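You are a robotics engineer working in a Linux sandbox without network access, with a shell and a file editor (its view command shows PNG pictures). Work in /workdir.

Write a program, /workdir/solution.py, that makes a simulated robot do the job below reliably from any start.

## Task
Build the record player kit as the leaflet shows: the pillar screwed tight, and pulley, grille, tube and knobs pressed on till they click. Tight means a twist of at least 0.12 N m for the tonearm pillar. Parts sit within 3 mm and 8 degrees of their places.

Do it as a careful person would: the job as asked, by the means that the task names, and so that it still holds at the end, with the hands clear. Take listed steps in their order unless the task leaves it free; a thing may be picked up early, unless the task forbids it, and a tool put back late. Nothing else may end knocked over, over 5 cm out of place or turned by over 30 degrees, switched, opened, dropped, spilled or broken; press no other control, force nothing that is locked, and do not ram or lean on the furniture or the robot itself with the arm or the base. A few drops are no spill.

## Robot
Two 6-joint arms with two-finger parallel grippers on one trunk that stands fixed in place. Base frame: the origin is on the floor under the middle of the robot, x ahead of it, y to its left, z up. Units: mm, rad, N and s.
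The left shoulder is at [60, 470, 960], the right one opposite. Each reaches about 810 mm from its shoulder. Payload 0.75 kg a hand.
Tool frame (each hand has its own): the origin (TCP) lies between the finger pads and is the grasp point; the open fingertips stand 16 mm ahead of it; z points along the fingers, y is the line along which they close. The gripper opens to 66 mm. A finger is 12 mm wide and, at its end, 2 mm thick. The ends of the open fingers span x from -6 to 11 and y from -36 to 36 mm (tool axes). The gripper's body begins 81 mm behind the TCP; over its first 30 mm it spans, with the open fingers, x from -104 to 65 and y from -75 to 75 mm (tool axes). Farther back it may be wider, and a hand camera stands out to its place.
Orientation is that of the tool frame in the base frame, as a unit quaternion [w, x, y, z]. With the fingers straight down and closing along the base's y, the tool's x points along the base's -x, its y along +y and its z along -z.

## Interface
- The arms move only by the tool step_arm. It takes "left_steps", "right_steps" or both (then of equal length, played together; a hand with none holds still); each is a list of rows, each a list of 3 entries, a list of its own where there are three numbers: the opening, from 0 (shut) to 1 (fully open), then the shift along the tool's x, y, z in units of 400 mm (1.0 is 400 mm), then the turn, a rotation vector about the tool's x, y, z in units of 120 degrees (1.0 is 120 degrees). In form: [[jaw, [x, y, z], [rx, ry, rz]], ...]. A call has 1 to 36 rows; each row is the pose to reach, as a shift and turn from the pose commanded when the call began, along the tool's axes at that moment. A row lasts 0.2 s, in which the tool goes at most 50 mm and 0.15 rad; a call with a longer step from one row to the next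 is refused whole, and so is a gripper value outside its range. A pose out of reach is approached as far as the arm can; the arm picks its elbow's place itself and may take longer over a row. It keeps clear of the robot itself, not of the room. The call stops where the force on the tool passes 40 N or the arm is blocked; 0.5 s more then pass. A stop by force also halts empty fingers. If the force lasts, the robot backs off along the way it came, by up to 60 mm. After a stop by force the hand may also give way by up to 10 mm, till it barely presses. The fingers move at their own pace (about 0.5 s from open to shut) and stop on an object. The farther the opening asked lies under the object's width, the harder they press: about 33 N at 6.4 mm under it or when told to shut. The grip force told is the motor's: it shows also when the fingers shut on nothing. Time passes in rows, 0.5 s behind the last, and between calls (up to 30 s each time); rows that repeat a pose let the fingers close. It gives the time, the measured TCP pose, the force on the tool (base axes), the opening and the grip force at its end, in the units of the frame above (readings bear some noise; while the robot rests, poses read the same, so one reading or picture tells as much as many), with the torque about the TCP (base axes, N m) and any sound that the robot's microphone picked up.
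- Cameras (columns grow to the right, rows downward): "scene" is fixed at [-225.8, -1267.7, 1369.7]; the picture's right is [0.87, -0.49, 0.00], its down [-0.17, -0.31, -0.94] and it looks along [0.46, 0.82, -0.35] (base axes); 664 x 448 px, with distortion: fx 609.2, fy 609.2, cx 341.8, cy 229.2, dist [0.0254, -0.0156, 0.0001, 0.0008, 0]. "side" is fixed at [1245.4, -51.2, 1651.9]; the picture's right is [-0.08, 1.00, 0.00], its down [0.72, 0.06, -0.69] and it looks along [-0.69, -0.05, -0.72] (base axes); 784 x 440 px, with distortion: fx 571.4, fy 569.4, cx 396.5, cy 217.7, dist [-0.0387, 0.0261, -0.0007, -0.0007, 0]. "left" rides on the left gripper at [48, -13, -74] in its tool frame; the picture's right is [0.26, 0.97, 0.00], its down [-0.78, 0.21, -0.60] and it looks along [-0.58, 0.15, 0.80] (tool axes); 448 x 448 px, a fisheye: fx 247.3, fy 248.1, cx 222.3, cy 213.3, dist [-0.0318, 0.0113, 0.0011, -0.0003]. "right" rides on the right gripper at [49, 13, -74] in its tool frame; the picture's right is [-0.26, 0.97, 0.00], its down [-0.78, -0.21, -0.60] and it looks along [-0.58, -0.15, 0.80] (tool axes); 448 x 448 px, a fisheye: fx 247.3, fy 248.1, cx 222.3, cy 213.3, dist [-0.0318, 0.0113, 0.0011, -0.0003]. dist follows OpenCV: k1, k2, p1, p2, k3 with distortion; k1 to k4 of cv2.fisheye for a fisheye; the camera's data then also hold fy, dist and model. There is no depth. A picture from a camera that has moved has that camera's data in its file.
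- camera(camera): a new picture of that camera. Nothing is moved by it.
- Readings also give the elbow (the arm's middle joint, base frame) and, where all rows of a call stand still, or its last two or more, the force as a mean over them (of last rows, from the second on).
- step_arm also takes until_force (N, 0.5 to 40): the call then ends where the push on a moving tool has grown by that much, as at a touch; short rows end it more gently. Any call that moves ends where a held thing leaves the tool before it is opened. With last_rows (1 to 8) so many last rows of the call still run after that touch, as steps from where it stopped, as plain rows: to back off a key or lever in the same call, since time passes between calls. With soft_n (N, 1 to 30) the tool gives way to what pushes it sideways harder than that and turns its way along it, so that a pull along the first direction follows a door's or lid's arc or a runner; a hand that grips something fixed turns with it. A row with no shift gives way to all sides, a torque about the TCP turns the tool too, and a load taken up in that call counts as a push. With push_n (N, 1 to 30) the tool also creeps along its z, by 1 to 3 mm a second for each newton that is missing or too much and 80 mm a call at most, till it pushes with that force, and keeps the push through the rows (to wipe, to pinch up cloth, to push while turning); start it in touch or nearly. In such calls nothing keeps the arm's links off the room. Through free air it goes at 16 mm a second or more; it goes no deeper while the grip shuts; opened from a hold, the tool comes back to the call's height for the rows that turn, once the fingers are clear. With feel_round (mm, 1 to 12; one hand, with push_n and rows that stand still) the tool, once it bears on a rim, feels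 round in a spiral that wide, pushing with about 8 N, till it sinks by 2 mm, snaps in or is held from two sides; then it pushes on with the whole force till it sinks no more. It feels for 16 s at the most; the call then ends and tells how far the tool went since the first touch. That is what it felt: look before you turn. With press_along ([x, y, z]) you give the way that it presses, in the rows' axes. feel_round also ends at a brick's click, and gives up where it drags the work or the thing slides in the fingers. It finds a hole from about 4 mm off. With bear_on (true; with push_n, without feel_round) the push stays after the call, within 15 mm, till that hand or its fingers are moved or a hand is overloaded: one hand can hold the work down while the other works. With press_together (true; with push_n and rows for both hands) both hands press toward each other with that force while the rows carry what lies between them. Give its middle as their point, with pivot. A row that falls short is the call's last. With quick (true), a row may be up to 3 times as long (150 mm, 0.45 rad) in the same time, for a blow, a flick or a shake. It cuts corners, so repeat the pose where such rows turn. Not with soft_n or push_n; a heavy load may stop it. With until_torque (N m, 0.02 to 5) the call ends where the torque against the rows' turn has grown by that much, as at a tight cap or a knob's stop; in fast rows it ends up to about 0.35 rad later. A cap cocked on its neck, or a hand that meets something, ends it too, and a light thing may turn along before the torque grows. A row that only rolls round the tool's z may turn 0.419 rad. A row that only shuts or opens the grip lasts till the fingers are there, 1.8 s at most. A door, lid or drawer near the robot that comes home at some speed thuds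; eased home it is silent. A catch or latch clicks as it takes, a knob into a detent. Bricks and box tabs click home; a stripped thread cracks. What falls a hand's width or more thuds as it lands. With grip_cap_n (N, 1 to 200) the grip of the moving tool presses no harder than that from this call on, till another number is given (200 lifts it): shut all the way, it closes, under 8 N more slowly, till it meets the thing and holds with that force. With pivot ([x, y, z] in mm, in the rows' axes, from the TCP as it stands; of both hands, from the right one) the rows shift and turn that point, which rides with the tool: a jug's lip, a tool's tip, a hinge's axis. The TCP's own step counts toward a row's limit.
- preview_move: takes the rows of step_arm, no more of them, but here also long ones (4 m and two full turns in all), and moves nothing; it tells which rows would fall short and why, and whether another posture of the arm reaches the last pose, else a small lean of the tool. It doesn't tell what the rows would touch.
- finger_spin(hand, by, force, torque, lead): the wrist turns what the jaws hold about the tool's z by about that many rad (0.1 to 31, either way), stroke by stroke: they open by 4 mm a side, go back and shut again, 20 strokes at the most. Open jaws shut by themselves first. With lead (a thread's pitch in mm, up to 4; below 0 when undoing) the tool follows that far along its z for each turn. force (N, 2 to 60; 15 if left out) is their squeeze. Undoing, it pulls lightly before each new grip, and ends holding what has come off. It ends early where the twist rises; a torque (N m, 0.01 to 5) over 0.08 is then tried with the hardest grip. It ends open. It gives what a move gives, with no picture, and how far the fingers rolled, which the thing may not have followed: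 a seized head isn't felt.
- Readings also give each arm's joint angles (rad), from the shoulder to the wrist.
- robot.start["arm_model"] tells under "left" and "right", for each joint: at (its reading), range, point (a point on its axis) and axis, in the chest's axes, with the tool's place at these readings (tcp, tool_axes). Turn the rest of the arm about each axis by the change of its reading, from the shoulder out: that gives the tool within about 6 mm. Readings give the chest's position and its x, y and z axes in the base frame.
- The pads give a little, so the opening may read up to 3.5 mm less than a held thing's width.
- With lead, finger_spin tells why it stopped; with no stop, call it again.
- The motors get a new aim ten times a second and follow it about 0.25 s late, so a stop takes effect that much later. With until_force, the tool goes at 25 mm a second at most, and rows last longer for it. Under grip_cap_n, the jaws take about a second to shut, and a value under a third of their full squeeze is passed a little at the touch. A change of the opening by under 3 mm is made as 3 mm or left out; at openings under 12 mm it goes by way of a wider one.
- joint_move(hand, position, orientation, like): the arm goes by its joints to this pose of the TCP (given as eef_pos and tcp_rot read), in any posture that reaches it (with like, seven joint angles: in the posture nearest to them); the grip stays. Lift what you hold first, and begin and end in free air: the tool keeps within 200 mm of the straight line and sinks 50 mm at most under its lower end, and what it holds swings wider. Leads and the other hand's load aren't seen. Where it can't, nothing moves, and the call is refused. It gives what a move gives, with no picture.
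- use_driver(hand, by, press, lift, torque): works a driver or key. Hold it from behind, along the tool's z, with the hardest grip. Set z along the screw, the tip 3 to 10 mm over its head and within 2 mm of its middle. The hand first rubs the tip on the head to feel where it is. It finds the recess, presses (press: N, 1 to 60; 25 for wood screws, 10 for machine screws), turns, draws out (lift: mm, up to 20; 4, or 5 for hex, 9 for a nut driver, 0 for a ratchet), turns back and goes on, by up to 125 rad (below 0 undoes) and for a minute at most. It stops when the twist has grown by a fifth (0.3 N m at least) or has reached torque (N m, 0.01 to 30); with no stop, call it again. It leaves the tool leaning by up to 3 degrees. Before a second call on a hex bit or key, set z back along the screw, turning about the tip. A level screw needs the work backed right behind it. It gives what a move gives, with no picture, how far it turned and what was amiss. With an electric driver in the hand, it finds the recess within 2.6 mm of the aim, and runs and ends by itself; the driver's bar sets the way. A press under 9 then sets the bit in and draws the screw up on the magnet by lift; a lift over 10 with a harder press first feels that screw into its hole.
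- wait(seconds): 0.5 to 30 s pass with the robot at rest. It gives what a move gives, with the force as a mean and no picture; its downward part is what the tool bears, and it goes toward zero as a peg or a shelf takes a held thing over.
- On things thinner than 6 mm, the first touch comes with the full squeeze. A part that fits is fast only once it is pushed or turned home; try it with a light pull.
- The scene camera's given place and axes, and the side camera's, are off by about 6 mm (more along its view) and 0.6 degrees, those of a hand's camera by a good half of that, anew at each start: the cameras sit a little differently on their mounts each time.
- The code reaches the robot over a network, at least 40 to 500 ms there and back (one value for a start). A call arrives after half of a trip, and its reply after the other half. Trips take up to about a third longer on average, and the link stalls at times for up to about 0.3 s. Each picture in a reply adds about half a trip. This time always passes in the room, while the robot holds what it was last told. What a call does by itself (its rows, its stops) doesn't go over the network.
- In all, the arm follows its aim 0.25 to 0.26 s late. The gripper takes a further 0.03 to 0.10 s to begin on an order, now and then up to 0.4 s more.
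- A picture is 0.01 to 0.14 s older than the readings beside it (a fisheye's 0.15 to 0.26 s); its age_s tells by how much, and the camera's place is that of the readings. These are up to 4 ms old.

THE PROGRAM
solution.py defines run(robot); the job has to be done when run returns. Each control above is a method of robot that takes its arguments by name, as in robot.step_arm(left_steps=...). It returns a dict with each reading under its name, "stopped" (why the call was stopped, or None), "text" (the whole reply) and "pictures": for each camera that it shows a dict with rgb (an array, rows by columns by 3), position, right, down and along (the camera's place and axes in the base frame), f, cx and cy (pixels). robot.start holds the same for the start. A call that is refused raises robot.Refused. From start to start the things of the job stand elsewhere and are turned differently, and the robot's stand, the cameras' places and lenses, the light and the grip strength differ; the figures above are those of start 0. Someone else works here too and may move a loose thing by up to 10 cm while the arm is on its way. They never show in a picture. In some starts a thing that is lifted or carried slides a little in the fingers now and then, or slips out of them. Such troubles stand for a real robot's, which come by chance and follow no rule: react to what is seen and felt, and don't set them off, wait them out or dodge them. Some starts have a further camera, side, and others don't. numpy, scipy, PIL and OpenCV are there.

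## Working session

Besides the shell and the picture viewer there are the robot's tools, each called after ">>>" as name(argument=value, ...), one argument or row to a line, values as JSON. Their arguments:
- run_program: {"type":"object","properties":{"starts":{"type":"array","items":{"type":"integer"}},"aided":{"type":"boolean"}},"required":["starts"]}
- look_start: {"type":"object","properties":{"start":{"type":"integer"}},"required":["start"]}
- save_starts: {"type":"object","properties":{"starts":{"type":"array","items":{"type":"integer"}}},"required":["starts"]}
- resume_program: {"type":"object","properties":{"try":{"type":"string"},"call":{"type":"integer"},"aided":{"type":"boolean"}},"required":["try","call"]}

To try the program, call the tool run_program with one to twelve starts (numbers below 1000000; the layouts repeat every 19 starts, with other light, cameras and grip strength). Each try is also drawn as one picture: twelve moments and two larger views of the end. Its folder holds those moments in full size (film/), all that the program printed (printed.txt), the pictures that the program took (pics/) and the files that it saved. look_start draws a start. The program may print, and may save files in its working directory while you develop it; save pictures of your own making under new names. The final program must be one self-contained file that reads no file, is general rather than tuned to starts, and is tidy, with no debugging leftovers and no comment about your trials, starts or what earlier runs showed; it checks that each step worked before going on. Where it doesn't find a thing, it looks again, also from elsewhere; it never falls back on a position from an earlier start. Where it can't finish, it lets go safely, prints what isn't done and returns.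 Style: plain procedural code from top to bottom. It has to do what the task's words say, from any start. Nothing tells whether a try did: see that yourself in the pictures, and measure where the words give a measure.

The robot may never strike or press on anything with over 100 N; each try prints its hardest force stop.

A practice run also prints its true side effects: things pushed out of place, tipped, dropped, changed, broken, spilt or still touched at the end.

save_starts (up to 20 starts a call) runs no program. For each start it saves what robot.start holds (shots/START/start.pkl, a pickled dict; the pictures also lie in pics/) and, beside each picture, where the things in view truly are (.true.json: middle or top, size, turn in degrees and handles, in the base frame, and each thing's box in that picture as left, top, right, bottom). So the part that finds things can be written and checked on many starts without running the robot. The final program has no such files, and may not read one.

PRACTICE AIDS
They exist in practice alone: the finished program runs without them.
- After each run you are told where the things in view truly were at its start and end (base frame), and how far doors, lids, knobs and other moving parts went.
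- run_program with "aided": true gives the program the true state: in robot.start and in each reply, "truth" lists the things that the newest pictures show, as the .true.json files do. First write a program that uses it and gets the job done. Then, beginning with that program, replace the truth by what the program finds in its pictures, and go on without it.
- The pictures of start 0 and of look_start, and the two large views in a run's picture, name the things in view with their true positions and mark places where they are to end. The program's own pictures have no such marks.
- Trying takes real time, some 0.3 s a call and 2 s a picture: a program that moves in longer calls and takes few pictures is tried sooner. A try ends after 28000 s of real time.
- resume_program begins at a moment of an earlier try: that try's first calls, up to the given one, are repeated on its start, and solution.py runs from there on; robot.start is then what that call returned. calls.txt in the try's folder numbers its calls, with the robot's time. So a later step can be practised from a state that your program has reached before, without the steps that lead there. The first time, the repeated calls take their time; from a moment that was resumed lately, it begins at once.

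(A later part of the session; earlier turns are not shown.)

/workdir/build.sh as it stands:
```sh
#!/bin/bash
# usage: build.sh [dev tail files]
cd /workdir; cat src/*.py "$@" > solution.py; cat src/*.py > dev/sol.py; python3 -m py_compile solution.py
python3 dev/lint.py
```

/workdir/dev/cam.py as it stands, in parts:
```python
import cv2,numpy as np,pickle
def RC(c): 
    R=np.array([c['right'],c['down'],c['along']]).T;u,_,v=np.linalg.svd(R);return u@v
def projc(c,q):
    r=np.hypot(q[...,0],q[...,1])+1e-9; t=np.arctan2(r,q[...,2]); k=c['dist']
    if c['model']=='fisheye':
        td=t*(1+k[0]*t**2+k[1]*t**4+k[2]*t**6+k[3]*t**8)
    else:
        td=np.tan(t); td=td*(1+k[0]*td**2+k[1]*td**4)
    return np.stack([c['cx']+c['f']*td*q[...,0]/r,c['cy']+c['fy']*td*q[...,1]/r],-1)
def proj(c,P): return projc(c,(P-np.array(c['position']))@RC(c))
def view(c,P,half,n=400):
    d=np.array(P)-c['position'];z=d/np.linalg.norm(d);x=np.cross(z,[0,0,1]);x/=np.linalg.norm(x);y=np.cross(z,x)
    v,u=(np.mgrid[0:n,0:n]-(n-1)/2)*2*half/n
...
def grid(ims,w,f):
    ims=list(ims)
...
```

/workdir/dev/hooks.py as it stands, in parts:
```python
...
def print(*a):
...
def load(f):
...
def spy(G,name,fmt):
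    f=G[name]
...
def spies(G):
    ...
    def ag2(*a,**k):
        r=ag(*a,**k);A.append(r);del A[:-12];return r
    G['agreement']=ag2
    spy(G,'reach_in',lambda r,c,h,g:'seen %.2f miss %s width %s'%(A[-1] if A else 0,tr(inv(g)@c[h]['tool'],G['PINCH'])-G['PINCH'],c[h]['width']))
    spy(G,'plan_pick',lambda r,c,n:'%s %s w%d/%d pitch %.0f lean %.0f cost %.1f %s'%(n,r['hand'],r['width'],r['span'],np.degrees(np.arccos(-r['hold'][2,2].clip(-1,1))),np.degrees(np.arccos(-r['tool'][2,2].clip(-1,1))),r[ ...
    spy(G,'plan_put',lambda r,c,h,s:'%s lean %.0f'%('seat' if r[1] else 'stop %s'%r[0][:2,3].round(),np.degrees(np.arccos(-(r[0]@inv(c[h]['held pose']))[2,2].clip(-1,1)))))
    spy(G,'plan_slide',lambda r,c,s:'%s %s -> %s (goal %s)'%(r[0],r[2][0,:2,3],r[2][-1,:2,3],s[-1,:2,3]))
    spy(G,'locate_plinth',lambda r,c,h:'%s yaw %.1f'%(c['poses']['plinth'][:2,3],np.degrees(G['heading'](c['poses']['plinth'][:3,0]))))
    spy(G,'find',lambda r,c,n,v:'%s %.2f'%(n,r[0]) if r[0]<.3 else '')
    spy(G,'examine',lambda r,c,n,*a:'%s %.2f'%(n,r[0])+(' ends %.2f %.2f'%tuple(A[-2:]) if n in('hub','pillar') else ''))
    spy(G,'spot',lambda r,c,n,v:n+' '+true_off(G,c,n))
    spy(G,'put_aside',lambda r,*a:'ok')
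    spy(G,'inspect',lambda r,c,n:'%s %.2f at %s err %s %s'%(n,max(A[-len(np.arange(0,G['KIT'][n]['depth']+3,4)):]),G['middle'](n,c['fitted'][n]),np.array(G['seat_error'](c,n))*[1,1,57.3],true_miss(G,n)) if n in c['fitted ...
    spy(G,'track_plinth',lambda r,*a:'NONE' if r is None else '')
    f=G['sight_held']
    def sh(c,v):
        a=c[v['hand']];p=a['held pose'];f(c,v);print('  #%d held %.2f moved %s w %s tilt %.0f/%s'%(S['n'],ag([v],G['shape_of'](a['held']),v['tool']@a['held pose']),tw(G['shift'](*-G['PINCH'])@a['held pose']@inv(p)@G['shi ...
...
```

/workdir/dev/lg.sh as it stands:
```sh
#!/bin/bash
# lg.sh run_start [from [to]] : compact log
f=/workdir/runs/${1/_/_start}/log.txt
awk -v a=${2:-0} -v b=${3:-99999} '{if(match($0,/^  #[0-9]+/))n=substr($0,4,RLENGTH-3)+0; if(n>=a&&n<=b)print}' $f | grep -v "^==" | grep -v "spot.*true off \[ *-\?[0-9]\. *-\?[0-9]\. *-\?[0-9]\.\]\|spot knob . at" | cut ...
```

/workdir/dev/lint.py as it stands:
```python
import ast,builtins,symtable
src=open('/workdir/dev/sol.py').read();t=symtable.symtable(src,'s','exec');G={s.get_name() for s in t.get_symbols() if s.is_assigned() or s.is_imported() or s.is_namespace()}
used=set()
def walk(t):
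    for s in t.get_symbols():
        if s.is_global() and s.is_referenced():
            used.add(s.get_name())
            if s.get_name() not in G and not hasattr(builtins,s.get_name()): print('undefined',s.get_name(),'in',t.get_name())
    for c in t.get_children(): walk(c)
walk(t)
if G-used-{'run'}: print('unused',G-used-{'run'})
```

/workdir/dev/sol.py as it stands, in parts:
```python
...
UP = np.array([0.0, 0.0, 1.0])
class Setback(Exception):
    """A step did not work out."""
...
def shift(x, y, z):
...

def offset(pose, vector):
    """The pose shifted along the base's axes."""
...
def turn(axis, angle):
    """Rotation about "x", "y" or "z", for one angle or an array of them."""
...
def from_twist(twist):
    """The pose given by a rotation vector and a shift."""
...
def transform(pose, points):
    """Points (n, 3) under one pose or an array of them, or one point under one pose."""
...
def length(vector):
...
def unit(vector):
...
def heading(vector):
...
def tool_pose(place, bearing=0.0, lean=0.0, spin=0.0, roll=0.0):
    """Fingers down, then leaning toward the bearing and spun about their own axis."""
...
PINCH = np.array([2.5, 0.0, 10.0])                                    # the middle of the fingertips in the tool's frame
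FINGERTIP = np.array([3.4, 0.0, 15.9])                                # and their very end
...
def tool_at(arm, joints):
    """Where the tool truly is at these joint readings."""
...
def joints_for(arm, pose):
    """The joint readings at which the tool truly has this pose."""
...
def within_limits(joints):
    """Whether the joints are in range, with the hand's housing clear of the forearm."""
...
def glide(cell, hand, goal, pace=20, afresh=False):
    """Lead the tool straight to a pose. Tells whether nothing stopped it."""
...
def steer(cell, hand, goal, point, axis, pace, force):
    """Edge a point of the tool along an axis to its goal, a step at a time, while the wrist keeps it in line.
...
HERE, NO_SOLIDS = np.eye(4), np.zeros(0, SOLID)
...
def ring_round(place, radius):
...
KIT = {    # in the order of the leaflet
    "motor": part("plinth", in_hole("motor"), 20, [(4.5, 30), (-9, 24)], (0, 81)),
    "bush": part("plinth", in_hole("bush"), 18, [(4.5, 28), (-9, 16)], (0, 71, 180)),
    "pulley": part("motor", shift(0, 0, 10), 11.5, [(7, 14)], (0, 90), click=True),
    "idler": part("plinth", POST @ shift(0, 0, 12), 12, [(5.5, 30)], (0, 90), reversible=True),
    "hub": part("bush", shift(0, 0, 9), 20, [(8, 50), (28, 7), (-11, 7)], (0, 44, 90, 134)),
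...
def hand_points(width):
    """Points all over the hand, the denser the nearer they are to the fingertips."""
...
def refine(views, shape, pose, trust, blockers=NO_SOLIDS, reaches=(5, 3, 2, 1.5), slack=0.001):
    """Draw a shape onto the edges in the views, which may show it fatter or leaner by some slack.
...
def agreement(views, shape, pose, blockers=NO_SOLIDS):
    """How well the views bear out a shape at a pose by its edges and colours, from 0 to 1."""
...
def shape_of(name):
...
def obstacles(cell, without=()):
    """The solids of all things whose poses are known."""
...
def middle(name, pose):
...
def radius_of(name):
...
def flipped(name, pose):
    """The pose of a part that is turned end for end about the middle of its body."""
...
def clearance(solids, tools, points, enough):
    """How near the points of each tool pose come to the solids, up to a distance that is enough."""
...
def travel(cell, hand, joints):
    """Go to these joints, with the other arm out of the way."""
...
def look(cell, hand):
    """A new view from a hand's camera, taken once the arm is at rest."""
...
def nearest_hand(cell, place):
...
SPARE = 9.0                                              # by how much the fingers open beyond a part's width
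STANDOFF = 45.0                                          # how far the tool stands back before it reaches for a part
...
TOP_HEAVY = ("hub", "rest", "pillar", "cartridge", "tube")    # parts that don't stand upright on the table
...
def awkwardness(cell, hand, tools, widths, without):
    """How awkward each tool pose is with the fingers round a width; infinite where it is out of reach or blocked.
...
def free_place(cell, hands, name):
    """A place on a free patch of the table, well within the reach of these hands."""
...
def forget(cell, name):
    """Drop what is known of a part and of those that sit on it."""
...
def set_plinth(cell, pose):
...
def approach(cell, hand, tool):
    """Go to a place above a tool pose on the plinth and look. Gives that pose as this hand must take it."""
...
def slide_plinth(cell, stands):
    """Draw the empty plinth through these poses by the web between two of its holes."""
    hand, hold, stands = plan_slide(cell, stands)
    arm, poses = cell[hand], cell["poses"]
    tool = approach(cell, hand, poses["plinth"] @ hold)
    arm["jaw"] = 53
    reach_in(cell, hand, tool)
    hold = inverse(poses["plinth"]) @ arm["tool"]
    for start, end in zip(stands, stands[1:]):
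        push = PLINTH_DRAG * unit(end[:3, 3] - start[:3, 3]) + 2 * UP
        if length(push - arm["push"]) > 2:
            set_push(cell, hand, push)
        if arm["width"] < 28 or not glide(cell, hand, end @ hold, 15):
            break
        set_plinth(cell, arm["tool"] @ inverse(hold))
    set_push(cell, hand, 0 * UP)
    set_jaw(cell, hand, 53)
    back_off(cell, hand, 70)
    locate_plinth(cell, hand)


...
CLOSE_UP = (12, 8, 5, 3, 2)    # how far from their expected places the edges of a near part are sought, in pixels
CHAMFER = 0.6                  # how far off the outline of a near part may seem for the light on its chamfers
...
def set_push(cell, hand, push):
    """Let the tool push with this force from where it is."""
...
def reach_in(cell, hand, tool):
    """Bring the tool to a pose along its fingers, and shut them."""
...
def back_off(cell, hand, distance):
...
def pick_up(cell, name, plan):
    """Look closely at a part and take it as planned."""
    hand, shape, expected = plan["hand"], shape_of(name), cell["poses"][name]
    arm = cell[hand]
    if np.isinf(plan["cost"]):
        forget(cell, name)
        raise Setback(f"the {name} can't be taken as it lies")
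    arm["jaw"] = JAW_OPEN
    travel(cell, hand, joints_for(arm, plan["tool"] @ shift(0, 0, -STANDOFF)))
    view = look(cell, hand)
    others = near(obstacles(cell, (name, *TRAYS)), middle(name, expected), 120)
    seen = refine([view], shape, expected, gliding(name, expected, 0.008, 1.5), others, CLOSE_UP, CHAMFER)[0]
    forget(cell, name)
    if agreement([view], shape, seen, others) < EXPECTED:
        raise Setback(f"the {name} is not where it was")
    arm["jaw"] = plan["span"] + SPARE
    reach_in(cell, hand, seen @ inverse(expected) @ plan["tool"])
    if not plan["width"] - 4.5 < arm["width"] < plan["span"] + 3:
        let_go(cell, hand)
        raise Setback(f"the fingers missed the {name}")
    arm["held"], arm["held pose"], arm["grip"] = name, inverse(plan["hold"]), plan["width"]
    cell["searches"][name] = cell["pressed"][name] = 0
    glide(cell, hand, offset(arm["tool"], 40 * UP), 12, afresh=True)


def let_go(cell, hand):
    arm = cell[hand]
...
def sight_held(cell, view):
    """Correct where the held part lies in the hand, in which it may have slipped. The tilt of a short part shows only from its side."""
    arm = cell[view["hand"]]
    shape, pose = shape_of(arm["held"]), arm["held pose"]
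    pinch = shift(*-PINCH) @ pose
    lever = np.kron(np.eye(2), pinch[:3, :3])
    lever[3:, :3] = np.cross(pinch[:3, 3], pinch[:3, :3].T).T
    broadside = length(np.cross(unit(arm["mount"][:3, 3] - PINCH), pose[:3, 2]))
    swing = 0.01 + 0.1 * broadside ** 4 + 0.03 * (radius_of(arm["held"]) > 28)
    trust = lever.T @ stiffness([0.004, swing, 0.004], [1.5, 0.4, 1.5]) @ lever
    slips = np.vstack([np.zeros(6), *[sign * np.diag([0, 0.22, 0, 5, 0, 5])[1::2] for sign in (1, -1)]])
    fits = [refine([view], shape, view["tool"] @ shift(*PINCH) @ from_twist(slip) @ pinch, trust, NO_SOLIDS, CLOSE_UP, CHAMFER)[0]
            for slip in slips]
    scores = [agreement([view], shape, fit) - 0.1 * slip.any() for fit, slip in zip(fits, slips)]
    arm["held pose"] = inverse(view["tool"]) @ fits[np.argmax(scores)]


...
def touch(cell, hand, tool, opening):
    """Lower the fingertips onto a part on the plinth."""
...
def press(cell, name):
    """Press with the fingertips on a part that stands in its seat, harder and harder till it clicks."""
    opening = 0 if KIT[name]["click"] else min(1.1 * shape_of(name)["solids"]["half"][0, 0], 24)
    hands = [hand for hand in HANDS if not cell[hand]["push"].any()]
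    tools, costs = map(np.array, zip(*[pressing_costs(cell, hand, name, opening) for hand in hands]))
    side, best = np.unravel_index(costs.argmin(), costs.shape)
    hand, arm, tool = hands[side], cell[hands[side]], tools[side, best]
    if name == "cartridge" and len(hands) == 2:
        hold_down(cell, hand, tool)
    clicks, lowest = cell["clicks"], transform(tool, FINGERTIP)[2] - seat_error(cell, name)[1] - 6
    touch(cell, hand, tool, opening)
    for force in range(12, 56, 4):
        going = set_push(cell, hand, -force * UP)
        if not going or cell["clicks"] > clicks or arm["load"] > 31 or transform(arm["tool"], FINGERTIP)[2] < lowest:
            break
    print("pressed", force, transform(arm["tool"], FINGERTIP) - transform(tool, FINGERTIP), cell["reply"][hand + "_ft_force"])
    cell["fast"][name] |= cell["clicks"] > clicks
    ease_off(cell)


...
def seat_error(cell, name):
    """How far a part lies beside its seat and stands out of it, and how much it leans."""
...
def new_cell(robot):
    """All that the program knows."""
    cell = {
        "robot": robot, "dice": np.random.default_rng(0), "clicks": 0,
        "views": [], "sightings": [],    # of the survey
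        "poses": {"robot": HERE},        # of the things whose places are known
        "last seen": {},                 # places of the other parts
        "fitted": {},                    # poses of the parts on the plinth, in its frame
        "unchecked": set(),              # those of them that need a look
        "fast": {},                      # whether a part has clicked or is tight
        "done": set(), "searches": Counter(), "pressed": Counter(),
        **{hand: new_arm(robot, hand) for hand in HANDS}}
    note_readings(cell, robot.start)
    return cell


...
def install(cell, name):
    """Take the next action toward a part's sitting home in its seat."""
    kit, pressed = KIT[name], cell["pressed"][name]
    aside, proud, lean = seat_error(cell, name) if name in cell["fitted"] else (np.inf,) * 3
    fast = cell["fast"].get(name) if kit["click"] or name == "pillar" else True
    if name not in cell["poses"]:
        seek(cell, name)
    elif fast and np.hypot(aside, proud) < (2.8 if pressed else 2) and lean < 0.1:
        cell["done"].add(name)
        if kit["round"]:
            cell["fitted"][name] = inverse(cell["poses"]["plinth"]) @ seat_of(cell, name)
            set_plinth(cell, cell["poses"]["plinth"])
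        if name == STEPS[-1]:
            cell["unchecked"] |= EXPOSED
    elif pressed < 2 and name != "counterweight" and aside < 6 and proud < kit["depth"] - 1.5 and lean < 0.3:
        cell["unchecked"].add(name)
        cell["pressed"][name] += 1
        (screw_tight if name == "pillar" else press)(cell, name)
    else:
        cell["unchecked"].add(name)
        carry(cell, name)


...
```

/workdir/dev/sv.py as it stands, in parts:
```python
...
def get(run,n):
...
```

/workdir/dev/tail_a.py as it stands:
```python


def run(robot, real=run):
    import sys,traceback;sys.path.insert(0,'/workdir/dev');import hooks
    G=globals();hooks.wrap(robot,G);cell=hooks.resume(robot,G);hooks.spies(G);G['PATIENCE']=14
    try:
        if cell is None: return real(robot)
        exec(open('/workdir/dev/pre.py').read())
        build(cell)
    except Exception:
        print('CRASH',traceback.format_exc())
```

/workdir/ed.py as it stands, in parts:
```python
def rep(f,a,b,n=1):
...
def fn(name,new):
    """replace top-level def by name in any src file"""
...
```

View /workdir/v/a.png

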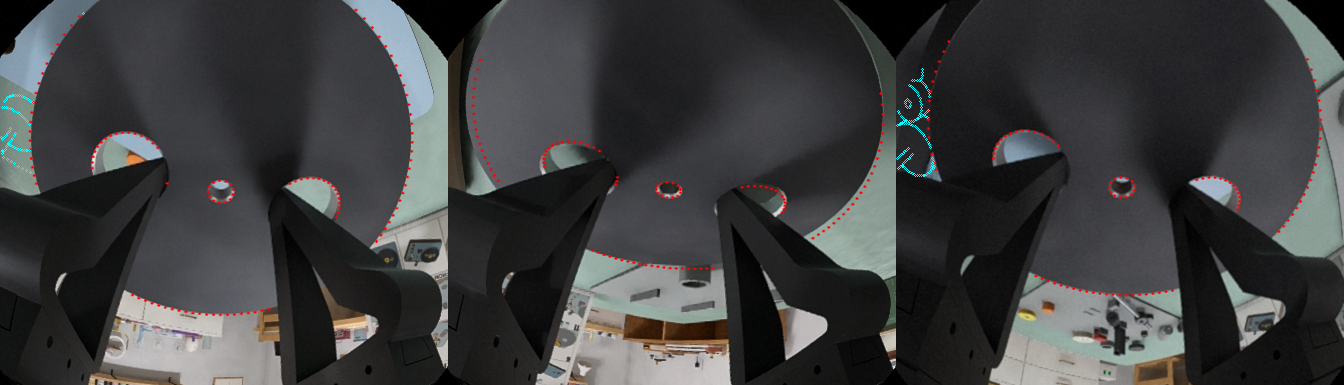

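```bash
cd /workdir && python3 - <<'E'
from ed import *
rep('70','''    slips = np.vstack([np.zeros(6), *[sign * np.diag([0, 0.22, 0, 5, 0, 5])[1::2] for sign in (1, -1)]])
    fits = [refine([view], shape, view["tool"] @ shift(*PINCH) @ from_twist(slip) @ pinch, trust, NO_SOLIDS, CLOSE_UP, CHAMFER)[0]
            for slip in slips]
    scores = [agreement([view], shape, fit) - 0.1 * slip.any() for fit, slip in zip(fits, slips)]
''','''    slips = [HERE, *turn("y", [-0.5, -0.22, 0.22, 0.5]), *shift([-5, 5, 0, 0], 0, [0, 0, -5, 5])]
    fits = [refine([view], shape, view["tool"] @ shift(*PINCH) @ slip @ pinch, trust, NO_SOLIDS, CLOSE_UP, CHAMFER)[0] for slip in slips]
    scores = [agreement([view], shape, fit) + 0.12 * (slip is HERE) for fit, slip in zip(fits, slips)]
''')
rep('70','''    glide(cell, hand, offset(arm["tool"], 40 * UP), 12, afresh=True)


def let_go''','''    glide(cell, hand, offset(arm["tool"], (35 + radius_of(name) / 2) * UP), 12, afresh=True)
    if name == "platter":    # it swings square to the fingers
        sight_held(cell, look(cell, hand))


def rake(cell, name):
    """Draw a part toward a free place, with the shut fingers hooked over it as far as they reach."""
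    pose = cell["poses"][name]
    centre, hull = middle(name, pose), transform(pose, shape_of(name)["hull"])
    hand = nearest_hand(cell, centre)
    arm, way = cell[hand], (free_place(cell, (hand,), name) - centre) * [1, 1, 0]
    forget(cell, name)
    behind, leans = np.reshape(np.meshgrid(np.arange(0, ((centre - hull) @ unit(way)).max() + 7, 1.5), np.arange(0, 1, 0.02)), (2, -1))
    hooks = centre * [1, 1, 0] + (hull[:, 2].max() - 3) * UP - np.outer(behind, unit(way))
    tools = tool_pose(hooks, heading(centre - arm["shoulder"][:3, 3]), leans) @ shift(-8.5, 0, -FINGERTIP[2])
    costs = awkwardness(cell, hand, tools, np.array([0]), ()) - behind / 2
    if np.isinf(costs.min()) or length(way) < 60:
        raise Setback(f"the {name} can't be taken as it lies")
    tool, arm["jaw"] = tools[costs.argmin()], 0
    travel(cell, hand, joints_for(arm, offset(tool, STANDOFF * UP)))
    glide(cell, hand, offset(tool, 15 * UP), afresh=True)
    steer(cell, hand, offset(tool, (centre[2] - hull[:, 2].max()) * UP), FINGERTIP, -UP, 3, 3)
    glide(cell, hand, offset(arm["tool"], 55 * unit(way)), 5)
    glide(cell, hand, offset(arm["tool"], STANDOFF * UP), afresh=True)


def let_go''')
rep('70','''    if np.isinf(plan["cost"]):
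        forget(cell, name)
        raise Setback(f"the {name} can't be taken as it lies")
''','''    if np.isinf(plan["cost"]):
        (forget if name in cell["fitted"] else rake)(cell, name)
        raise Setback(f"the {name} couldn't be taken as it lay")
''')
rep('70','''    print("pressed", force,''','''    if going and arm["load"] > 31 and cell["pressed"][name] > 1 and name not in TOP_HEAVY:
        for push in ring_round((6 - force) * UP, 9):
            set_push(cell, hand, push)
            print("rock", transform(arm["tool"], FINGERTIP) - transform(tool, FINGERTIP), cell["reply"][hand + "_ft_force"])
    print("pressed", force,''')
rep('70','''harder and harder till it clicks."""''','''harder and harder till it clicks.
    One that has stuck before is rocked as well."""''')
rep('90','''    elif pressed < 2 and name != "counterweight"''','''    elif name == "pulley" and pressed > (proud > 0) and proud < 1.5 and lean < 0.3:    # it clicks only one way up
        cell["fitted"][name] = flipped(name, cell["fitted"][name])
        set_plinth(cell, cell["poses"]["plinth"])
    elif pressed < (5 if name == "bush" else 3) and name != "counterweight"''')
rep('90','lean < 0.1:','lean < (0.05 if name == "bush" and pressed < 3 else 0.1):')
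rep('/workdir/dev/hooks.py',"""spy(G,'find',lambda r,c,n,v:'%s %.2f'%(n,r[0]) if r[0]<.3 else '')""","""spy(G,'candidates',lambda r,c,n,v:'%s %s'%(n,[round(float(x[0]),2) for x in r[:3]]) if not r or r[0][0]<.3 else '');spy(G,'rake',lambda r,c,n:n)""")
E
sed -i 's/(pick|inspect|slide|find|locate_plinth)/(pick|inspect|slide|candidates|locate_plinth)/' dev/lg.sh; cat dev/pre.py; grep "^==" runs/032_start1908/log.txt | tail -22 | head -9;  grep "^==" runs/032_start1916/log.txt | grep pulley | head -6; grep "^==" runs/032_start1904/log.txt | grep "bush\|platter"| head -14
```

```text
== adapter: call 686, clock 1022, cpu 117, real 1183
== rest: call 730, clock 1076, cpu 118, real 1290
== rest: call 738, clock 1087, cpu 119, real 1302
== pillar: call 764, clock 1128, cpu 122, real 1349
== pillar: call 794, clock 1172, cpu 123, real 1426
== pillar: call 804, clock 1184, cpu 124, real 1439
== pillar: call 913, clock 1316, cpu 125, real 1750
== pillar: call 922, clock 1329, cpu 126, real 1762
== tonearm: call 960, clock 1376, cpu 127, real 1821
== pulley: call 355, clock 522, cpu 74, real 620
== pulley: call 390, clock 560, cpu 75, real 671
== pulley: call 398, clock 571, cpu 75, real 681
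== pulley: call 421, clock 599, cpu 76, real 722
== pulley: call 429, clock 610, cpu 76, real 732
== pulley: call 450, clock 633, cpu 76, real 767
== bush: call 299, clock 449, cpu 62, real 495
== bush: call 333, clock 506, cpu 63, real 569
== bush: call 341, clock 522, cpu 63, real 588
== bush: call 365, clock 551, cpu 64, real 621
== bush: call 373, clock 562, cpu 65, real 633
== bush: call 396, clock 588, cpu 65, real 662
== bush: call 404, clock 601, cpu 65, real 677
== bush: call 425, clock 625, cpu 66, real 713
== bush: call 426, clock 626, cpu 66, real 714
== bush: call 436, clock 644, cpu 67, real 730
== bush: call 457, clock 665, cpu 67, real 773
== bush: call 465, clock 680, cpu 68, real 785
== platter: call 670, clock 943, cpu 75, real 1161
== platter: call 671, clock 944, cpu 75, real 1163
```

```bash
cd /workdir && python3 - <<'E'
from ed import *
rep('90','''        "fast": {},                      # whether a part has clicked or is tight
''','''        "fast": dict.fromkeys(KIT, False),    # whether a part has clicked or is tight
''')
rep('90','cell["fast"].get(name)','cell["fast"][name]')
E
./build.sh dev/tail_a.py; grep "^==" runs/032_start1908/log.txt | grep tube | head -3; dev/lg.sh 032_1908 920 1100 | cut -c1-600; cat > dev/pre.py <<'E'
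cell['fast']={**dict.fromkeys(KIT,False),**cell['fast']}
E
```

```text
== tube: call 1095, clock 1572, cpu 139, real 2395
== tube: call 1108, clock 1594, cpu 140, real 2414
== tube: call 1113, clock 1603, cpu 144, real 2426

#923 inspect pillar 0.15 at [55.4 62.3 23.6] err [0.5 0.4 0.6] TRUE [55 62 24] tilt 0; 
#923 pick tonearm right w22/22 pitch 30 lean 31 cost 1.1 at [525 -76 755] t17 off [-3 -1 -0] t17; #935 seen 0.32 miss [0.3 0.2 0.8] width 20.7; #936 put seat lean 30; #939 held 0.29 moved [0.4 -0.3 -0.9] w 20.7 tilt 1/1; #943 held 0.28 moved [-0.2 -0 -0.1] w 20.7 tilt 0/1; entry [-0.1 -0.6 -5.4] [-0.6, -1.0, 2.3]; left [0.5 0 -2.1] [-2.2, -0.7, 7.0]; 
#969 inspect tonearm 0.41 at [55.1 9.1 51.1] err [0.2 0.1 0.4] TRUE [55 9 52] tilt 0; 
#969 pick counterweight right w24/24 pitch 83 lean 7 cost 0.5 at [550 -133 757] t90 off [-4 -1 1] t87; #979 seen 0.35 miss [-0.8 -0.3 0.7] width 23.0; #980 put seat lean 17; #983 held 0.40 moved [0.5 0.8 -0.5] w 23.0 tilt 91/71; #987 held 0.30 moved [-0.2 0.2 -0.3] w 23.0 tilt 90/71; entry [-6.7 0.2 -0.5] [6.8, 7.4, -2.2]; left [0.3 0.2 -0 ] [4.9, 7.3, -1.8]; 
#1013 inspect counterweight 0.51 at [55.1 89.5 51.4] err [0.1 0.4 1.6] TRUE [55 89 52] tilt 75; 
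#1013 pick cartridge right w24/24 pitch 22 lean 22 cost 2.1 at [593 -219 759] t1 off [-3 -1 1] t0; #1024 seen 0.51 miss [1.5 1.1 -0.4] width 23.0; #1025 put seat lean 23; #1040 held 0.34 moved [-0.1 -0.3 0.4] w 23.0 tilt 1/4; #1044 held 0.46 moved [-0.1 -0.1 0.3] w 23.0 tilt 1/4; entry [0.9 0.1 -2.2] [-1.3, -2.0, 5.2]; #1053 the right went: [0.1, 2.3, -5.9]; felt [1 2.7 -8 ] [0.6, -1.4, 1.6]; left [1.1 5.8 3.1] [-1.0, -2.4, 7.0]; pressed 40 [0.1 -7.4 -0.5] [2.9, 6.9, 31.6]; 
#1094 inspect cartridge 0.63 at [57 -74.4 51.7] err [0.2 0.4 0.4] TRUE [56 -74 53] tilt 1; 
#1094 pick tube left w22/28 pitch 180 lean 79 cost inf at [675 -55 753] t101 off [-3 -1 1] t103; 
Setback: the tube can't be taken as it lies; 
#1096 locate_plinth [294.4 89.1] yaw -90.3; 
```

>>> resume_program(
  try="032_start1908",
  call=1093,
  aided=true,
)

```text
start 1908: the program ran to its end; ended at 2102 s after 374 calls; force stops 0; side effects: none; picture: runs/036_start1908/film.png
truly, at the start (base frame, mm): player plinth middle [550.0, 120.0, 772.0], turned -90.0 degrees; brass bearing bush middle [524.0, 535.0, 759.0], turned -157.0 degrees; small motor middle [364.0, 504.0, 755.0], turned -111.0 degrees; rubber idler wheel middle [507.0, -263.0, 751.0], turned -118.0 degrees; drive hub middle [461.0, 446.0, 770.0], turned 126.0 degrees; turntable platter middle [601.0, 413.0, 765.0], turned 0.0 degrees; singles adapter middle [440.0, -283.0, 751.0], turned -90.0 degrees; forked arm rest middle [590.0, -160.0, 782.0], turned -90.0 degrees; tonearm middle [522.0, -77.0, 755.0], turned -106.0 degrees; counterweight middle [546.0, -134.0, 758.0], turned 53.0 degrees; pickup cartridge middle [590.0, -220.0, 760.0], turned -90.0 degrees; small speaker middle [722.0, -234.0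, 751.0], turned 73.0 degrees; motor pulley middle [533.0, -205.0, 753.0], turned 32.0 degrees; tonearm pillar middle [687.0, -119.0, 757.0], turned 36.0 degrees; speaker grille middle [590.0, -283.0, 753.0], turned -90.0 degrees; amplifier tube middle [672.0, -56.0, 754.0], turned 74.0 degrees
truly, at the end (base frame, mm): player plinth middle [291.0, 88.0, 772.0], turned -90.0 degrees; brass bearing bush middle [292.0, 144.0, 777.0], turned 148.0 degrees; small motor middle [257.0, 194.0, 781.0], turned -80.0 degrees; rubber idler wheel middle [275.0, 181.0, 798.0], turned 7.0 degrees; drive hub middle [292.0, 144.0, 800.0], turned 172.0 degrees; turntable platter middle [291.0, 144.0, 812.0], turned 45.0 degrees; singles adapter middle [292.0, 144.0, 822.0], turned 168.0 degrees; forked arm rest middle [263.0, 33.0, 802.0], turned -90.0 degrees; tonearm middle [300.0, 33.0, 832.0], turned -90.0 degrees; counterweight middle [381.0, 34.0, 832.0], turned 90.0 degrees; pickup cartridge middle [217.0, 32.0, 833.0], turned -90.0 degrees; small speaker middle [722.0, -234.0, 751.0], turned 73.0 degrees; motor pulley middle [257.0, 194.0, 797.0], turned 115.0 degrees; tonearm pillar middle [353.0, 33.0, 804.0], turned -30.0 degrees; speaker grille middle [590.0, -283.0, 753.0], turned -90.0 degrees; amplifier tube middle [672.0, -56.0, 754.0], turned 75.0 degrees
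```

```bash
cd /workdir && dev/lg.sh 036_1908 0 1200 | cut -c1-400; cd dev; export OMP_NUM_THREADS=1; python3 - <<'E'
from dv import *
from sv import get
import json
v,c,T=get('036_1908',1130);arm=c['right']
for l in open('../runs/036_start1908/raw.txt'):
    r=json.loads(l)
    if r[0]<=1110 and r[1]=='right':
        t=tool_at(arm,np.array(r[4]));p=transform(t,[8.5,0,15.9]);print(r[0],np.round(r[3],2).tolist(),np.round(r[4],2).tolist(),p,'%.1f'%length((p-arm['shoulder'][:3,3])[:2]),r[6])
E
```

```text
resume /workdir/runs/032_start1908/ck1095.pkl 1095 0.1; 
#1108 pick tube left w22/28 pitch 180 lean 79 cost inf at [675 -55 754] t101 off [-3 -1 -0] t103; 
Setback: the tube can't be taken as it lies; #1110 track_plinth NONE; 
#1113 locate_plinth [294.2 89.4] yaw -90.2; 
#1167 candidates tube [0.29, 0.11, 0.1]; #1179 examine tube 0.37; 
#1179 pick tube left w22/28 pitch 180 lean 87 cost inf at [675 -54 754] t93 off [-3 -2 -0] t103; 
Setback: the tube can't be taken as it lies; #1181 track_plinth NONE; 
#1184 locate_plinth [294.1 90 ] yaw -90.2; 
1103 [0.41, 0.85, 0.82, 0.11, 1.1, 2.53] [0.4, 0.86, 0.83, 0.1, 1.11, 2.53] [ 647.1 -194.2  874.1] 648.7 [-8.7, -3.7, -0.5]
1104 [0.41, 0.85, 0.82, 0.11, 1.1, 2.53] [0.4, 0.87, 0.83, 0.1, 1.11, 2.53] [ 647.3 -194.1  874.2] 648.9 [-8.9, -4.2, 0.0]
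1106 [0.67, 0.67, 1.05, -0.31, 1.04, 2.68] [0.66, 0.71, 1.05, -0.3, 1.04, 2.68] [ 579.1 -130.3  897.5] 620.3 [8.0, 5.1, -0.7]
1107 [0.67, 0.67, 1.05, -0.31, 1.04, 2.68] [0.66, 0.71, 1.05, -0.3, 1.05, 2.68] [ 579.2 -130.4  897.5] 620.4 [8.3, 5.7, -0.8]
1109 [0.67, 0.67, 1.05, -0.31, 1.04, 2.68] [0.66, 0.71, 1.05, -0.3, 1.05, 2.68] [ 579.2 -130.4  897.5] 620.4 [8.3, 5.2, -0.1]
```

```bash
cd /workdir/dev; export OMP_NUM_THREADS=1; python3 - <<'E'
from dv import *
import hooks
cell=hooks.load('../runs/032_start1908/ck1108.pkl') ;c0=hooks.load('../runs/032_start1908/ck1093.pkl');pose=c0['poses']['tube'];name='tube';hand='right';arm=cell[hand];cell['poses'].pop('tube',0)
centre, hull = middle(name, pose), transform(pose, shape_of(name)["hull"]);way=(free_place(cell, (hand,), name) - centre) * [1, 1, 0];print(centre,way,length((centre-arm['shoulder'][:3,3])[:2]),np.round(arm['errors'][:11],3).tolist())
behind, leans = np.reshape(np.meshgrid(np.arange(-9, 20, 1.5), np.arange(0, 1.2, 0.02)), (2, -1))
hooks = centre * [1, 1, 0] + (hull[:, 2].max() - 3) * UP - np.outer(behind, unit(way));print(hooks[0])
tools = tool_pose(hooks, heading(centre - arm["shoulder"][:3, 3]), leans) @ shift(-8.5, 0, -FINGERTIP[2])
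j=joints_for(arm,tools);ok=within_limits(j);print(behind[ok].max(),j[ok][behind[ok].argmax()])
c=awkwardness(cell, hand, tools, np.array([0]), ());print(behind[c<99].max())
for lo in(.2,.1,0.02):
  for hi in(1.205,1.22):
    ok=(j[:,1]<hi)&(j[:,4]>lo)&(abs(j[:,3])<2)&(j[:,2]>.33);print(lo,hi,behind[ok].max(),j[ok][behind[ok].argmax()])
E
rm -f ../v/a.png; python3 sv.py 036_1908 1108r 1105r
```

```text
[674.8 -55.  753.3] [-378.8 -113.     0. ] 741.7995884253095 [-0.005, 0.001, 0.003, 0.017, -0.021, 0.061, 0.001, -0.002, 0.213, 0.185, -0.758]
[666.2 -57.5 765.5]
6.0 [ 0.6  1.2  0.7 -0.   0.3 -0.1]
-3.0
0.2 1.205 9.0 [ 0.6  1.2  0.8  0.   0.2 -0.1]
0.2 1.22 12.0 [ 0.6  1.2  0.8  0.   0.2 -0.1]
0.1 1.205 12.0 [ 0.6  1.2  0.8  0.   0.1 -0.1]
0.1 1.22 15.0 [ 0.6  1.2  0.8  0.   0.2 -0.1]
0.02 1.205 13.5 [ 0.6  1.2  0.8  0.1  0.1 -0.2]
0.02 1.22 16.5 [ 0.6  1.2  0.8  0.1  0.1 -0.2]
```

View /workdir/v/a.png

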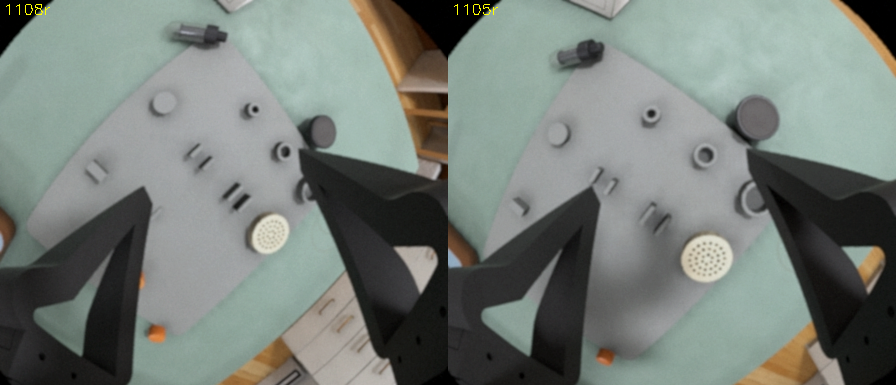

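```bash
cd /workdir && python3 - <<'E'
from ed import *
fn('rake','''
def rake(cell, name):
    """Draw a part toward a free place, with the shut fingers hooked over it as far as they reach."""
    pose, nail = cell["poses"][name], np.array([8.5, 0, FINGERTIP[2]])
    centre, hull = middle(name, pose), transform(pose, shape_of(name)["hull"])
    hand = nearest_hand(cell, centre)
    arm, way = cell[hand], (free_place(cell, (hand,), name) - centre) * [1, 1, 0]
    bearing, height = heading(centre - arm["shoulder"][:3, 3]), hull[:, 2].max() - centre[2]
    forget(cell, name)
    behind, leans = np.reshape(np.meshgrid(np.arange(0, ((centre - hull) @ unit(way)).max() + 7, 1.5), np.arange(0, 1.1, 0.02)), (2, -1))
    tools = tool_pose(centre + (height - 3) * UP - np.outer(behind, unit(way)), bearing, leans) @ shift(*-nail)
    good = within_limits(joints_for(arm, tools) + [0, 0, 0, 0, 0.12, 0]) & (clearance(obstacles(cell), tools, hand_points(0), 3) > 0)
    if not good.any() or length(way) < 60:
        return
    best, arm["jaw"] = np.where(good, behind - 10 * leans, -np.inf).argmax(), 0
    travel(cell, hand, joints_for(arm, offset(tools[best], STANDOFF * UP)))
    glide(cell, hand, offset(tools[best], 15 * UP), afresh=True)
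    steer(cell, hand, offset(tools[best], -height * UP), nail, -UP, 3, 3)
    glide(cell, hand, tool_pose(transform(arm["tool"], nail) + 50 * unit(way), bearing, 0.8 * leans[best]) @ shift(*-nail), 5)
    glide(cell, hand, offset(arm["tool"], STANDOFF * UP), afresh=True)
''')
E
./build.sh dev/tail_a.py; cat >> dev/pre.py <<'E'
G['PATIENCE']=12
E
```

```text
(no output)
```

>>> resume_program(
  try="032_start1908",
  call=1093,
  aided=true,
)

```text
start 1908: the program ran to its end; ended at 2022 s after 318 calls; force stops 0; side effects: none; picture: runs/037_start1908/film.png
truly, at the start (base frame, mm): player plinth middle [550.0, 120.0, 772.0], turned -90.0 degrees; brass bearing bush middle [524.0, 535.0, 759.0], turned -157.0 degrees; small motor middle [364.0, 504.0, 755.0], turned -111.0 degrees; rubber idler wheel middle [507.0, -263.0, 751.0], turned -118.0 degrees; drive hub middle [461.0, 446.0, 770.0], turned 126.0 degrees; turntable platter middle [601.0, 413.0, 765.0], turned 0.0 degrees; singles adapter middle [440.0, -283.0, 751.0], turned -90.0 degrees; forked arm rest middle [590.0, -160.0, 782.0], turned -90.0 degrees; tonearm middle [522.0, -77.0, 755.0], turned -106.0 degrees; counterweight middle [546.0, -134.0, 758.0], turned 53.0 degrees; pickup cartridge middle [590.0, -220.0, 760.0], turned -90.0 degrees; small speaker middle [722.0, -234.0, 751.0], turned 73.0 degrees; motor pulley middle [533.0, -205.0, 753.0], turned 32.0 degrees; tonearm pillar middle [687.0, -119.0, 757.0], turned 36.0 degrees; speaker grille middle [590.0, -283.0, 753.0], turned -90.0 degrees; amplifier tube middle [672.0, -56.0, 754.0], turned 74.0 degrees
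truly, at the end (base frame, mm): player plinth middle [291.0, 88.0, 772.0], turned -90.0 degrees; drive hub middle [292.0, 144.0, 800.0], turned 172.0 degrees; turntable platter middle [291.0, 144.0, 812.0], turned 45.0 degrees; singles adapter middle [292.0, 144.0, 822.0], turned 168.0 degrees; forked arm rest middle [263.0, 33.0, 802.0], turned -90.0 degrees; tonearm middle [300.0, 33.0, 832.0], turned -89.0 degrees; counterweight middle [381.0, 33.0, 832.0], turned 90.0 degrees; pickup cartridge middle [217.0, 32.0, 833.0], turned -90.0 degrees; small speaker middle [722.0, -234.0, 751.0], turned 73.0 degrees; tonearm pillar middle [353.0, 33.0, 804.0], turned -30.0 degrees; speaker grille middle [590.0, -283.0, 753.0], turned -90.0 degrees; amplifier tube middle [295.0, -23.0, 805.0], turned 17.0 degrees; ribbed knob middle [445.0, -201.0, 754.0], turned -24.0 degrees; ribbed knob middle [391.0, -280.0, 751.0], turned -143.0 degrees; parts board middle [550.0, -190.0, 751.0], turned -90.0 degrees; parts board middle [551.0, 414.0, 753.0], turned -90.0 degrees
```

```bash
cd /workdir && dev/lg.sh $(ls runs | tail -1 | sed 's/start//') | cut -c1-500
```

```text
resume /workdir/runs/036_start1908/ck1095.pkl 1095 0.0; 
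#1108 pick tube left w22/28 pitch 180 lean 79 cost inf at [675 -55 754] t101 off [-3 -1 -0] t103; #1128 rake tube; 
Setback: the tube couldn't be taken as it lay; #1130 track_plinth NONE; 
#1133 locate_plinth [294.5 89.6] yaw -90.3; 
#1187 pick tube right w22/22 pitch 90 lean 30 cost 5.5 at [631 -87 757] t92 off [-3 -1 0] t92; #1198 seen 0.24 miss [-1.2 0.7 0 ] width 20.2; #1199 put stop [317 -177] lean 1; #1202 held 0.30 moved [-1 -0.2 1 ] w 20.0 tilt 92/94; 
#1211 pick tube right w22/22 pitch 52 lean 39 cost 1.6 at [296 -168 751] t91 off [-3 -3 37] t94; #1221 seen 0.26 miss [0.1 -0.6 0.1] width 20.2; #1222 put seat lean 52; #1225 held 0.21 moved [0.5 0.5 0.8] w 20.2 tilt 1/2; #1229 held 0.17 moved [-2 -0.3 0.1] w 20.2 tilt 1/2; entry [-0 -0 -5] [-2.7, -2.4, 3.3]; left [0.3 0.1 3 ] [-5.0, -10.5, 9.8]; 
#1251 inspect tube 0.26 at [111.3 4.9 23.9] err [0.7 1.4 2.2] TRUE [112 4 25] tilt 0; pressed 16 [-3.9 1.6 -11.9] [0.9, 3.6, 6.8]; 
#1277 inspect tube 0.29 at [111.1 4.9 23.9] err [0.9 1.4 2.6] TRUE [111 4 25] tilt 0; pressed 12 [0.1 2.7 -8.9] [0.6, 1.8, 3.9]; 
#1302 inspect tube 0.28 at [110.9 4.3 23.9] err [1.3 1.4 3.9] TRUE [111 4 25] tilt 0; pressed 16 [-6.7 -0.3 -14.8] [-0.4, 1.0, 5.2]; 
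#1328 inspect tube 0.29 at [111 4.6 23.8] err [1.1 1.3 3.1] TRUE [112 4 25] tilt 0; 
#1328 pick tube left w20/20 pitch 0 lean 3 cost 0.1 at [298 -21 804] t3 off [-3 -3 1] t0; #1340 seen 0.24 miss [1.1 0.4 0.9] width 19.1; #1341 put seat lean 0; #1344 held 0.27 moved [0.9 -0.7 -0.7] w 19.1 tilt 1/3; #1348 held 0.31 moved [4.4 -1.5 -1.2] w 19.1 tilt 4/2; entry [0.9 -0.4 -1 ] [1.0, -2.3, 7.2]; #1358 the left went: [-0.8, 0.1, -7.1]: SANK; felt [-0.2 -0.2 -7.9] [-0.2, 0.0, 1.9]; left [0.4 -1.3 1.7] [-0.4, -0.4, 9.3]; 
#1373 inspect tube 0.33 at [111.3 4.6 23.5] err [0.8 1 2.5] TRUE [112 4 25] tilt 0; pressed 12 [-2.5 2.9 -10 ] [-1.5, -1.5, 6.1]; 
#1398 inspect tube 0.19 at [111.2 3.8 23.7] err [1.5 1.2 4.2] TRUE [112 5 25] tilt 0; pressed 12 [-5.7 -0.2 -14.7] [-1.3, -0.6, 3.2]; 
```

```bash
cd /workdir && python3 - <<'E'
from ed import *
rep('70','''    best, arm["jaw"] = np.where(good, behind - 10 * leans, -np.inf).argmax(), 0
''','''    best = np.where(good, behind - 10 * leans, -np.inf).argmax()
    arm["jaw"] = cell["searches"][name] = 0
''')
rep('70','''            set_push(cell, hand, 0 * UP)
            back_off(cell, hand, STANDOFF)
''','''            set_push(cell, hand, 0 * UP)
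            let_go(cell, hand)
''')
rep('70','''    clicks, lowest = cell["clicks"], transform(tool, FINGERTIP)[2] - seat_error(cell, name)[1] - 6
    touch(cell, hand, tool, opening)
''','''    clicks, lowest = cell["clicks"], transform(tool, FINGERTIP)[2] - seat_error(cell, name)[1] - 6
    if name == "tube":    # its top is round, so it is pushed by its sides
        tool, lowest = approach(cell, hand, offset(tool, -24 * UP)), lowest - 32
        arm["jaw"] = 20 + SPARE
        reach_in(cell, hand, tool)
    else:
        touch(cell, hand, tool, opening)
''')
E
./build.sh dev/tail_a.py; grep "^==" runs/037_start1908/log.txt | head -8 | tail -3
```

```text
== tube: call 1211, clock 1751, cpu 16, real 173
== tube: call 1241, clock 1791, cpu 18, real 244
== tube: call 1250, clock 1805, cpu 19, real 259
```

>>> resume_program(
  try="037_start1908",
  call=1248,
  aided=true,
)

```text
start 1908: the program ran to its end; ended at 2379 s after 414 calls; force stops 0; side effects: none; picture: runs/038_start1908/film.png
truly, at the start (base frame, mm): player plinth middle [550.0, 120.0, 772.0], turned -90.0 degrees; brass bearing bush middle [524.0, 535.0, 759.0], turned -157.0 degrees; small motor middle [364.0, 504.0, 755.0], turned -111.0 degrees; rubber idler wheel middle [507.0, -263.0, 751.0], turned -118.0 degrees; drive hub middle [461.0, 446.0, 770.0], turned 126.0 degrees; turntable platter middle [601.0, 413.0, 765.0], turned 0.0 degrees; singles adapter middle [440.0, -283.0, 751.0], turned -90.0 degrees; forked arm rest middle [590.0, -160.0, 782.0], turned -90.0 degrees; tonearm middle [522.0, -77.0, 755.0], turned -106.0 degrees; counterweight middle [546.0, -134.0, 758.0], turned 53.0 degrees; pickup cartridge middle [590.0, -220.0, 760.0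], turned -90.0 degrees; small speaker middle [722.0, -234.0, 751.0], turned 73.0 degrees; motor pulley middle [533.0, -205.0, 753.0], turned 32.0 degrees; tonearm pillar middle [687.0, -119.0, 757.0], turned 36.0 degrees; speaker grille middle [590.0, -283.0, 753.0], turned -90.0 degrees; amplifier tube middle [672.0, -56.0, 754.0], turned 74.0 degrees
truly, at the end (base frame, mm): player plinth middle [292.0, 88.0, 772.0], turned -90.0 degrees; drive hub middle [292.0, 144.0, 800.0], turned 172.0 degrees; turntable platter middle [291.0, 144.0, 812.0], turned 45.0 degrees; singles adapter middle [292.0, 144.0, 822.0], turned 168.0 degrees; forked arm rest middle [263.0, 33.0, 802.0], turned -90.0 degrees; tonearm middle [300.0, 33.0, 832.0], turned -90.0 degrees; counterweight middle [381.0, 34.0, 832.0], turned 90.0 degrees; pickup cartridge middle [217.0, 32.0, 833.0], turned -90.0 degrees; small speaker middle [362.0, -24.0, 778.0], turned 156.0 degrees; tonearm pillar middle [353.0, 33.0, 804.0], turned -30.0 degrees; speaker grille middle [363.0, -24.0, 788.0], turned -40.0 degrees; amplifier tube middle [296.0, -24.0, 804.0], turned -42.0 degrees; ribbed knob middle [207.0, -28.0, 793.0], turned -63.0 degrees; ribbed knob middle [251.0, -28.0, 793.0], turned -134.0 degrees; parts board middle [551.0, 414.0, 753.0], turned -90.0 degrees; parts board middle [550.0, -190.0, 751.0], turned -90.0 degrees
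```

```bash
cd /workdir && dev/lg.sh $(ls runs | tail -1 | sed 's/start//') | cut -c1-500
```

```text
resume /workdir/runs/037_start1908/ck1250.pkl 1250 0.5; #1260 seen 0.31 miss [-1.4 -1.2 1.1] width 0.0; pressed 16 [-5 -12.1 -19.8] [-0.1, 0.1, 0.5]; 
#1274 inspect tube NOT SEEN TRUE [91 15 11] tilt 91; 
#1283 inspect tube NOT SEEN TRUE [91 15 11] tilt 91; 
#1297 pick tube right w22/22 pitch 38 lean 54 cost 1.8 at [309 -2 791] t91 off [-3 -1 0] t91; #1307 seen 0.22 miss [-0.3 -0.2 0.5] width 20.2; #1308 put seat lean 38; #1311 held 0.11 moved [0.2 0.4 0.1] w 20.2 tilt 1/3; #1315 held 0.06 moved [-0.7 0.3 0.1] w 20.2 tilt 1/3; entry [-0.1 0.2 0.5] [-2.4, -3.7, 5.7]; #1326 the right went: [-0.1, -0.2, -6.5]: SANK; felt [-0.4 -0 -6 ] [1.8, 0.8, 0.1]; left [-0.4 0.1 4.1] [-4.8, -7.4, 7.0]; 
#1341 inspect tube 0.24 at [111 5 24] err [1 1.5 2.8] TRUE [111 4 25] tilt 0; #1351 seen 0.33 miss [-1.4 -0.3 0.1] width 20.0; #1353 heard: snap; pressed 16 [1.2 -3.7 -1.9] [1.9, 1.5, 9.8]; 
#1365 inspect tube 0.32 at [111.3 4.7 22.7] err [0.8 0.2 3 ] TRUE [112 4 24] tilt 0; 
#1365 pick speaker right w42/42 pitch 38 lean 36 cost 2.3 at [726 -233 750] t2 off [-4 -1 1] t0; #1376 seen 0.40 miss [-0.4 0.4 -0.2] width 40.5; #1377 put seat lean 37; #1380 held 0.41 moved [-2.8 0.6 0.1] w 40.5 tilt 3/1; #1384 held 0.39 moved [0.2 0.3 -0.6] w 40.5 tilt 0/1; entry [-0.4 -0.2 -5.8] [-1.8, -2.5, 2.1]; left [-0.1 0.1 3.4] [-5.6, -10.0, 10.9]; 
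#1407 inspect speaker 0.68 at [111.7 71.8 -2.4] err [0.3 0.1 1 ] TRUE [111 71 -2] tilt 0; 
#1407 pick grille right w50/50 pitch 0 lean 1 cost 0.5 at [593 -281 752] t1 off [-3 -2 1] t0; #1417 seen 0.48 miss [-0.3 -0.7 -0 ] width 48.8; #1418 put seat lean 0; #1421 held 0.34 moved [0.1 0.5 1.1] w 48.8 tilt 0/1; #1425 held 0.40 moved [-0.4 -0.1 0.3] w 48.8 tilt 1/1; entry [-0.1 -0.3 -6.3] [0.2, 1.2, 0.2]; left [0.1 0 1 ] [-1.3, 0.0, 7.4]; 
#1447 inspect grille 0.58 at [112 72 8.5] err [0 0.5 0.6] TRUE [112 71 9] tilt 0; #1462 heard: snap; pressed 24 [-0.1 -0.8 -1.5] [3.0, 4.8, 15.8]; 
#1474 inspect grille 0.55 at [112.2 72 8.1] err [0.2 0.1 0.2] TRUE [112 71 8] tilt 0; 
#1474 pick knob 1 right w22/22 pitch 15 lean 3 cost 0.2 at [395 -279 750] t18; #1485 seen 0.50 miss [0.3 0.5 0.4] width 22.1; #1486 put seat lean 15; #1489 held 0.44 moved [-0.1 0.4 -0.1] w 22.1 tilt 0/None; #1493 held 0.49 moved [-0.1 0 -0.1] w 22.1 tilt 0/None; entry [0.2 0.7 -0.8] [-0.5, -2.3, 5.8]; #1502 the right went: [0.1, -1.1, -9.5]: SANK; felt [0.1 -0.4 -9.9] [1.1, 1.0, -0.6]; left [0.1 -0.3 0.8] [-2.9, -5.9, 7.4]; 
#1518 inspect knob 1 0.52 at [117 -40.2 11.7] err [0.2 0.7 1.8] None; #1531 heard: snap; pressed 16 [-0.2 -0.1 0.4] [1.4, 1.0, 13.3]; 
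#1543 inspect knob 1 0.55 at [117 -40.1 11.2] err [0.1 0.2 0.8] None; 
#1543 pick knob 2 right w22/22 pitch 0 lean 1 cost 0.2 at [448 -200 753] t1; #1553 seen 0.38 miss [1.7 -0 1.8] width 21.6; #1554 put seat lean 0; #1557 held 0.37 moved [-0.1 -1.9 -1.5] w 21.6 tilt 1/None; #1561 held 0.19 moved [0.1 -0 -0.2] w 21.6 tilt 0/None; entry [0.1 0 -5.9] [-0.4, 0.5, 2.1]; left [0.1 0.2 0.1] [0.4, -1.2, 11.0]; 
#1584 inspect knob 2 0.49 at [117.2 -83.7 11.9] err [0.3 0.9 1 ] None; #1597 heard: snap; pressed 20 [-0.7 0.3 0.5] [0.1, 1.9, 13.0]; 
#1609 inspect knob 2 0.46 at [116.9 -83.9 10.8] err [0.1 -0.2 0.8] None; 
#1618 inspect platter 0.50 at [-55.7 -0.3 30.6] err [0.7 0.6 0.8] TRUE [-56 -1 32] tilt 0; 
#1627 inspect adapter 0.33 at [-55.4 0.7 41.1] err [1.1 0.1 2.2] TRUE [-56 0 42] tilt 0; 
#1637 inspect rest 0.38 at [55.4 -28.1 20.2] err [0.4 -0.8 0.2] TRUE [55 -29 22] tilt 0; 
#1646 inspect tonearm 0.28 at [55.6 8.9 50.9] err [0.6 -0.1 0.7] TRUE [55 8 52] tilt 0; 
#1655 inspect counterweight 0.53 at [54.6 89.7 51.1] err [0.8 0.8 0.8] TRUE [54 89 52] tilt 83; 
#1664 inspect cartridge 0.52 at [57.1 -74.4 51.8] err [0.6 0.9 0.9] TRUE [56 -75 53] tilt 1; 
```

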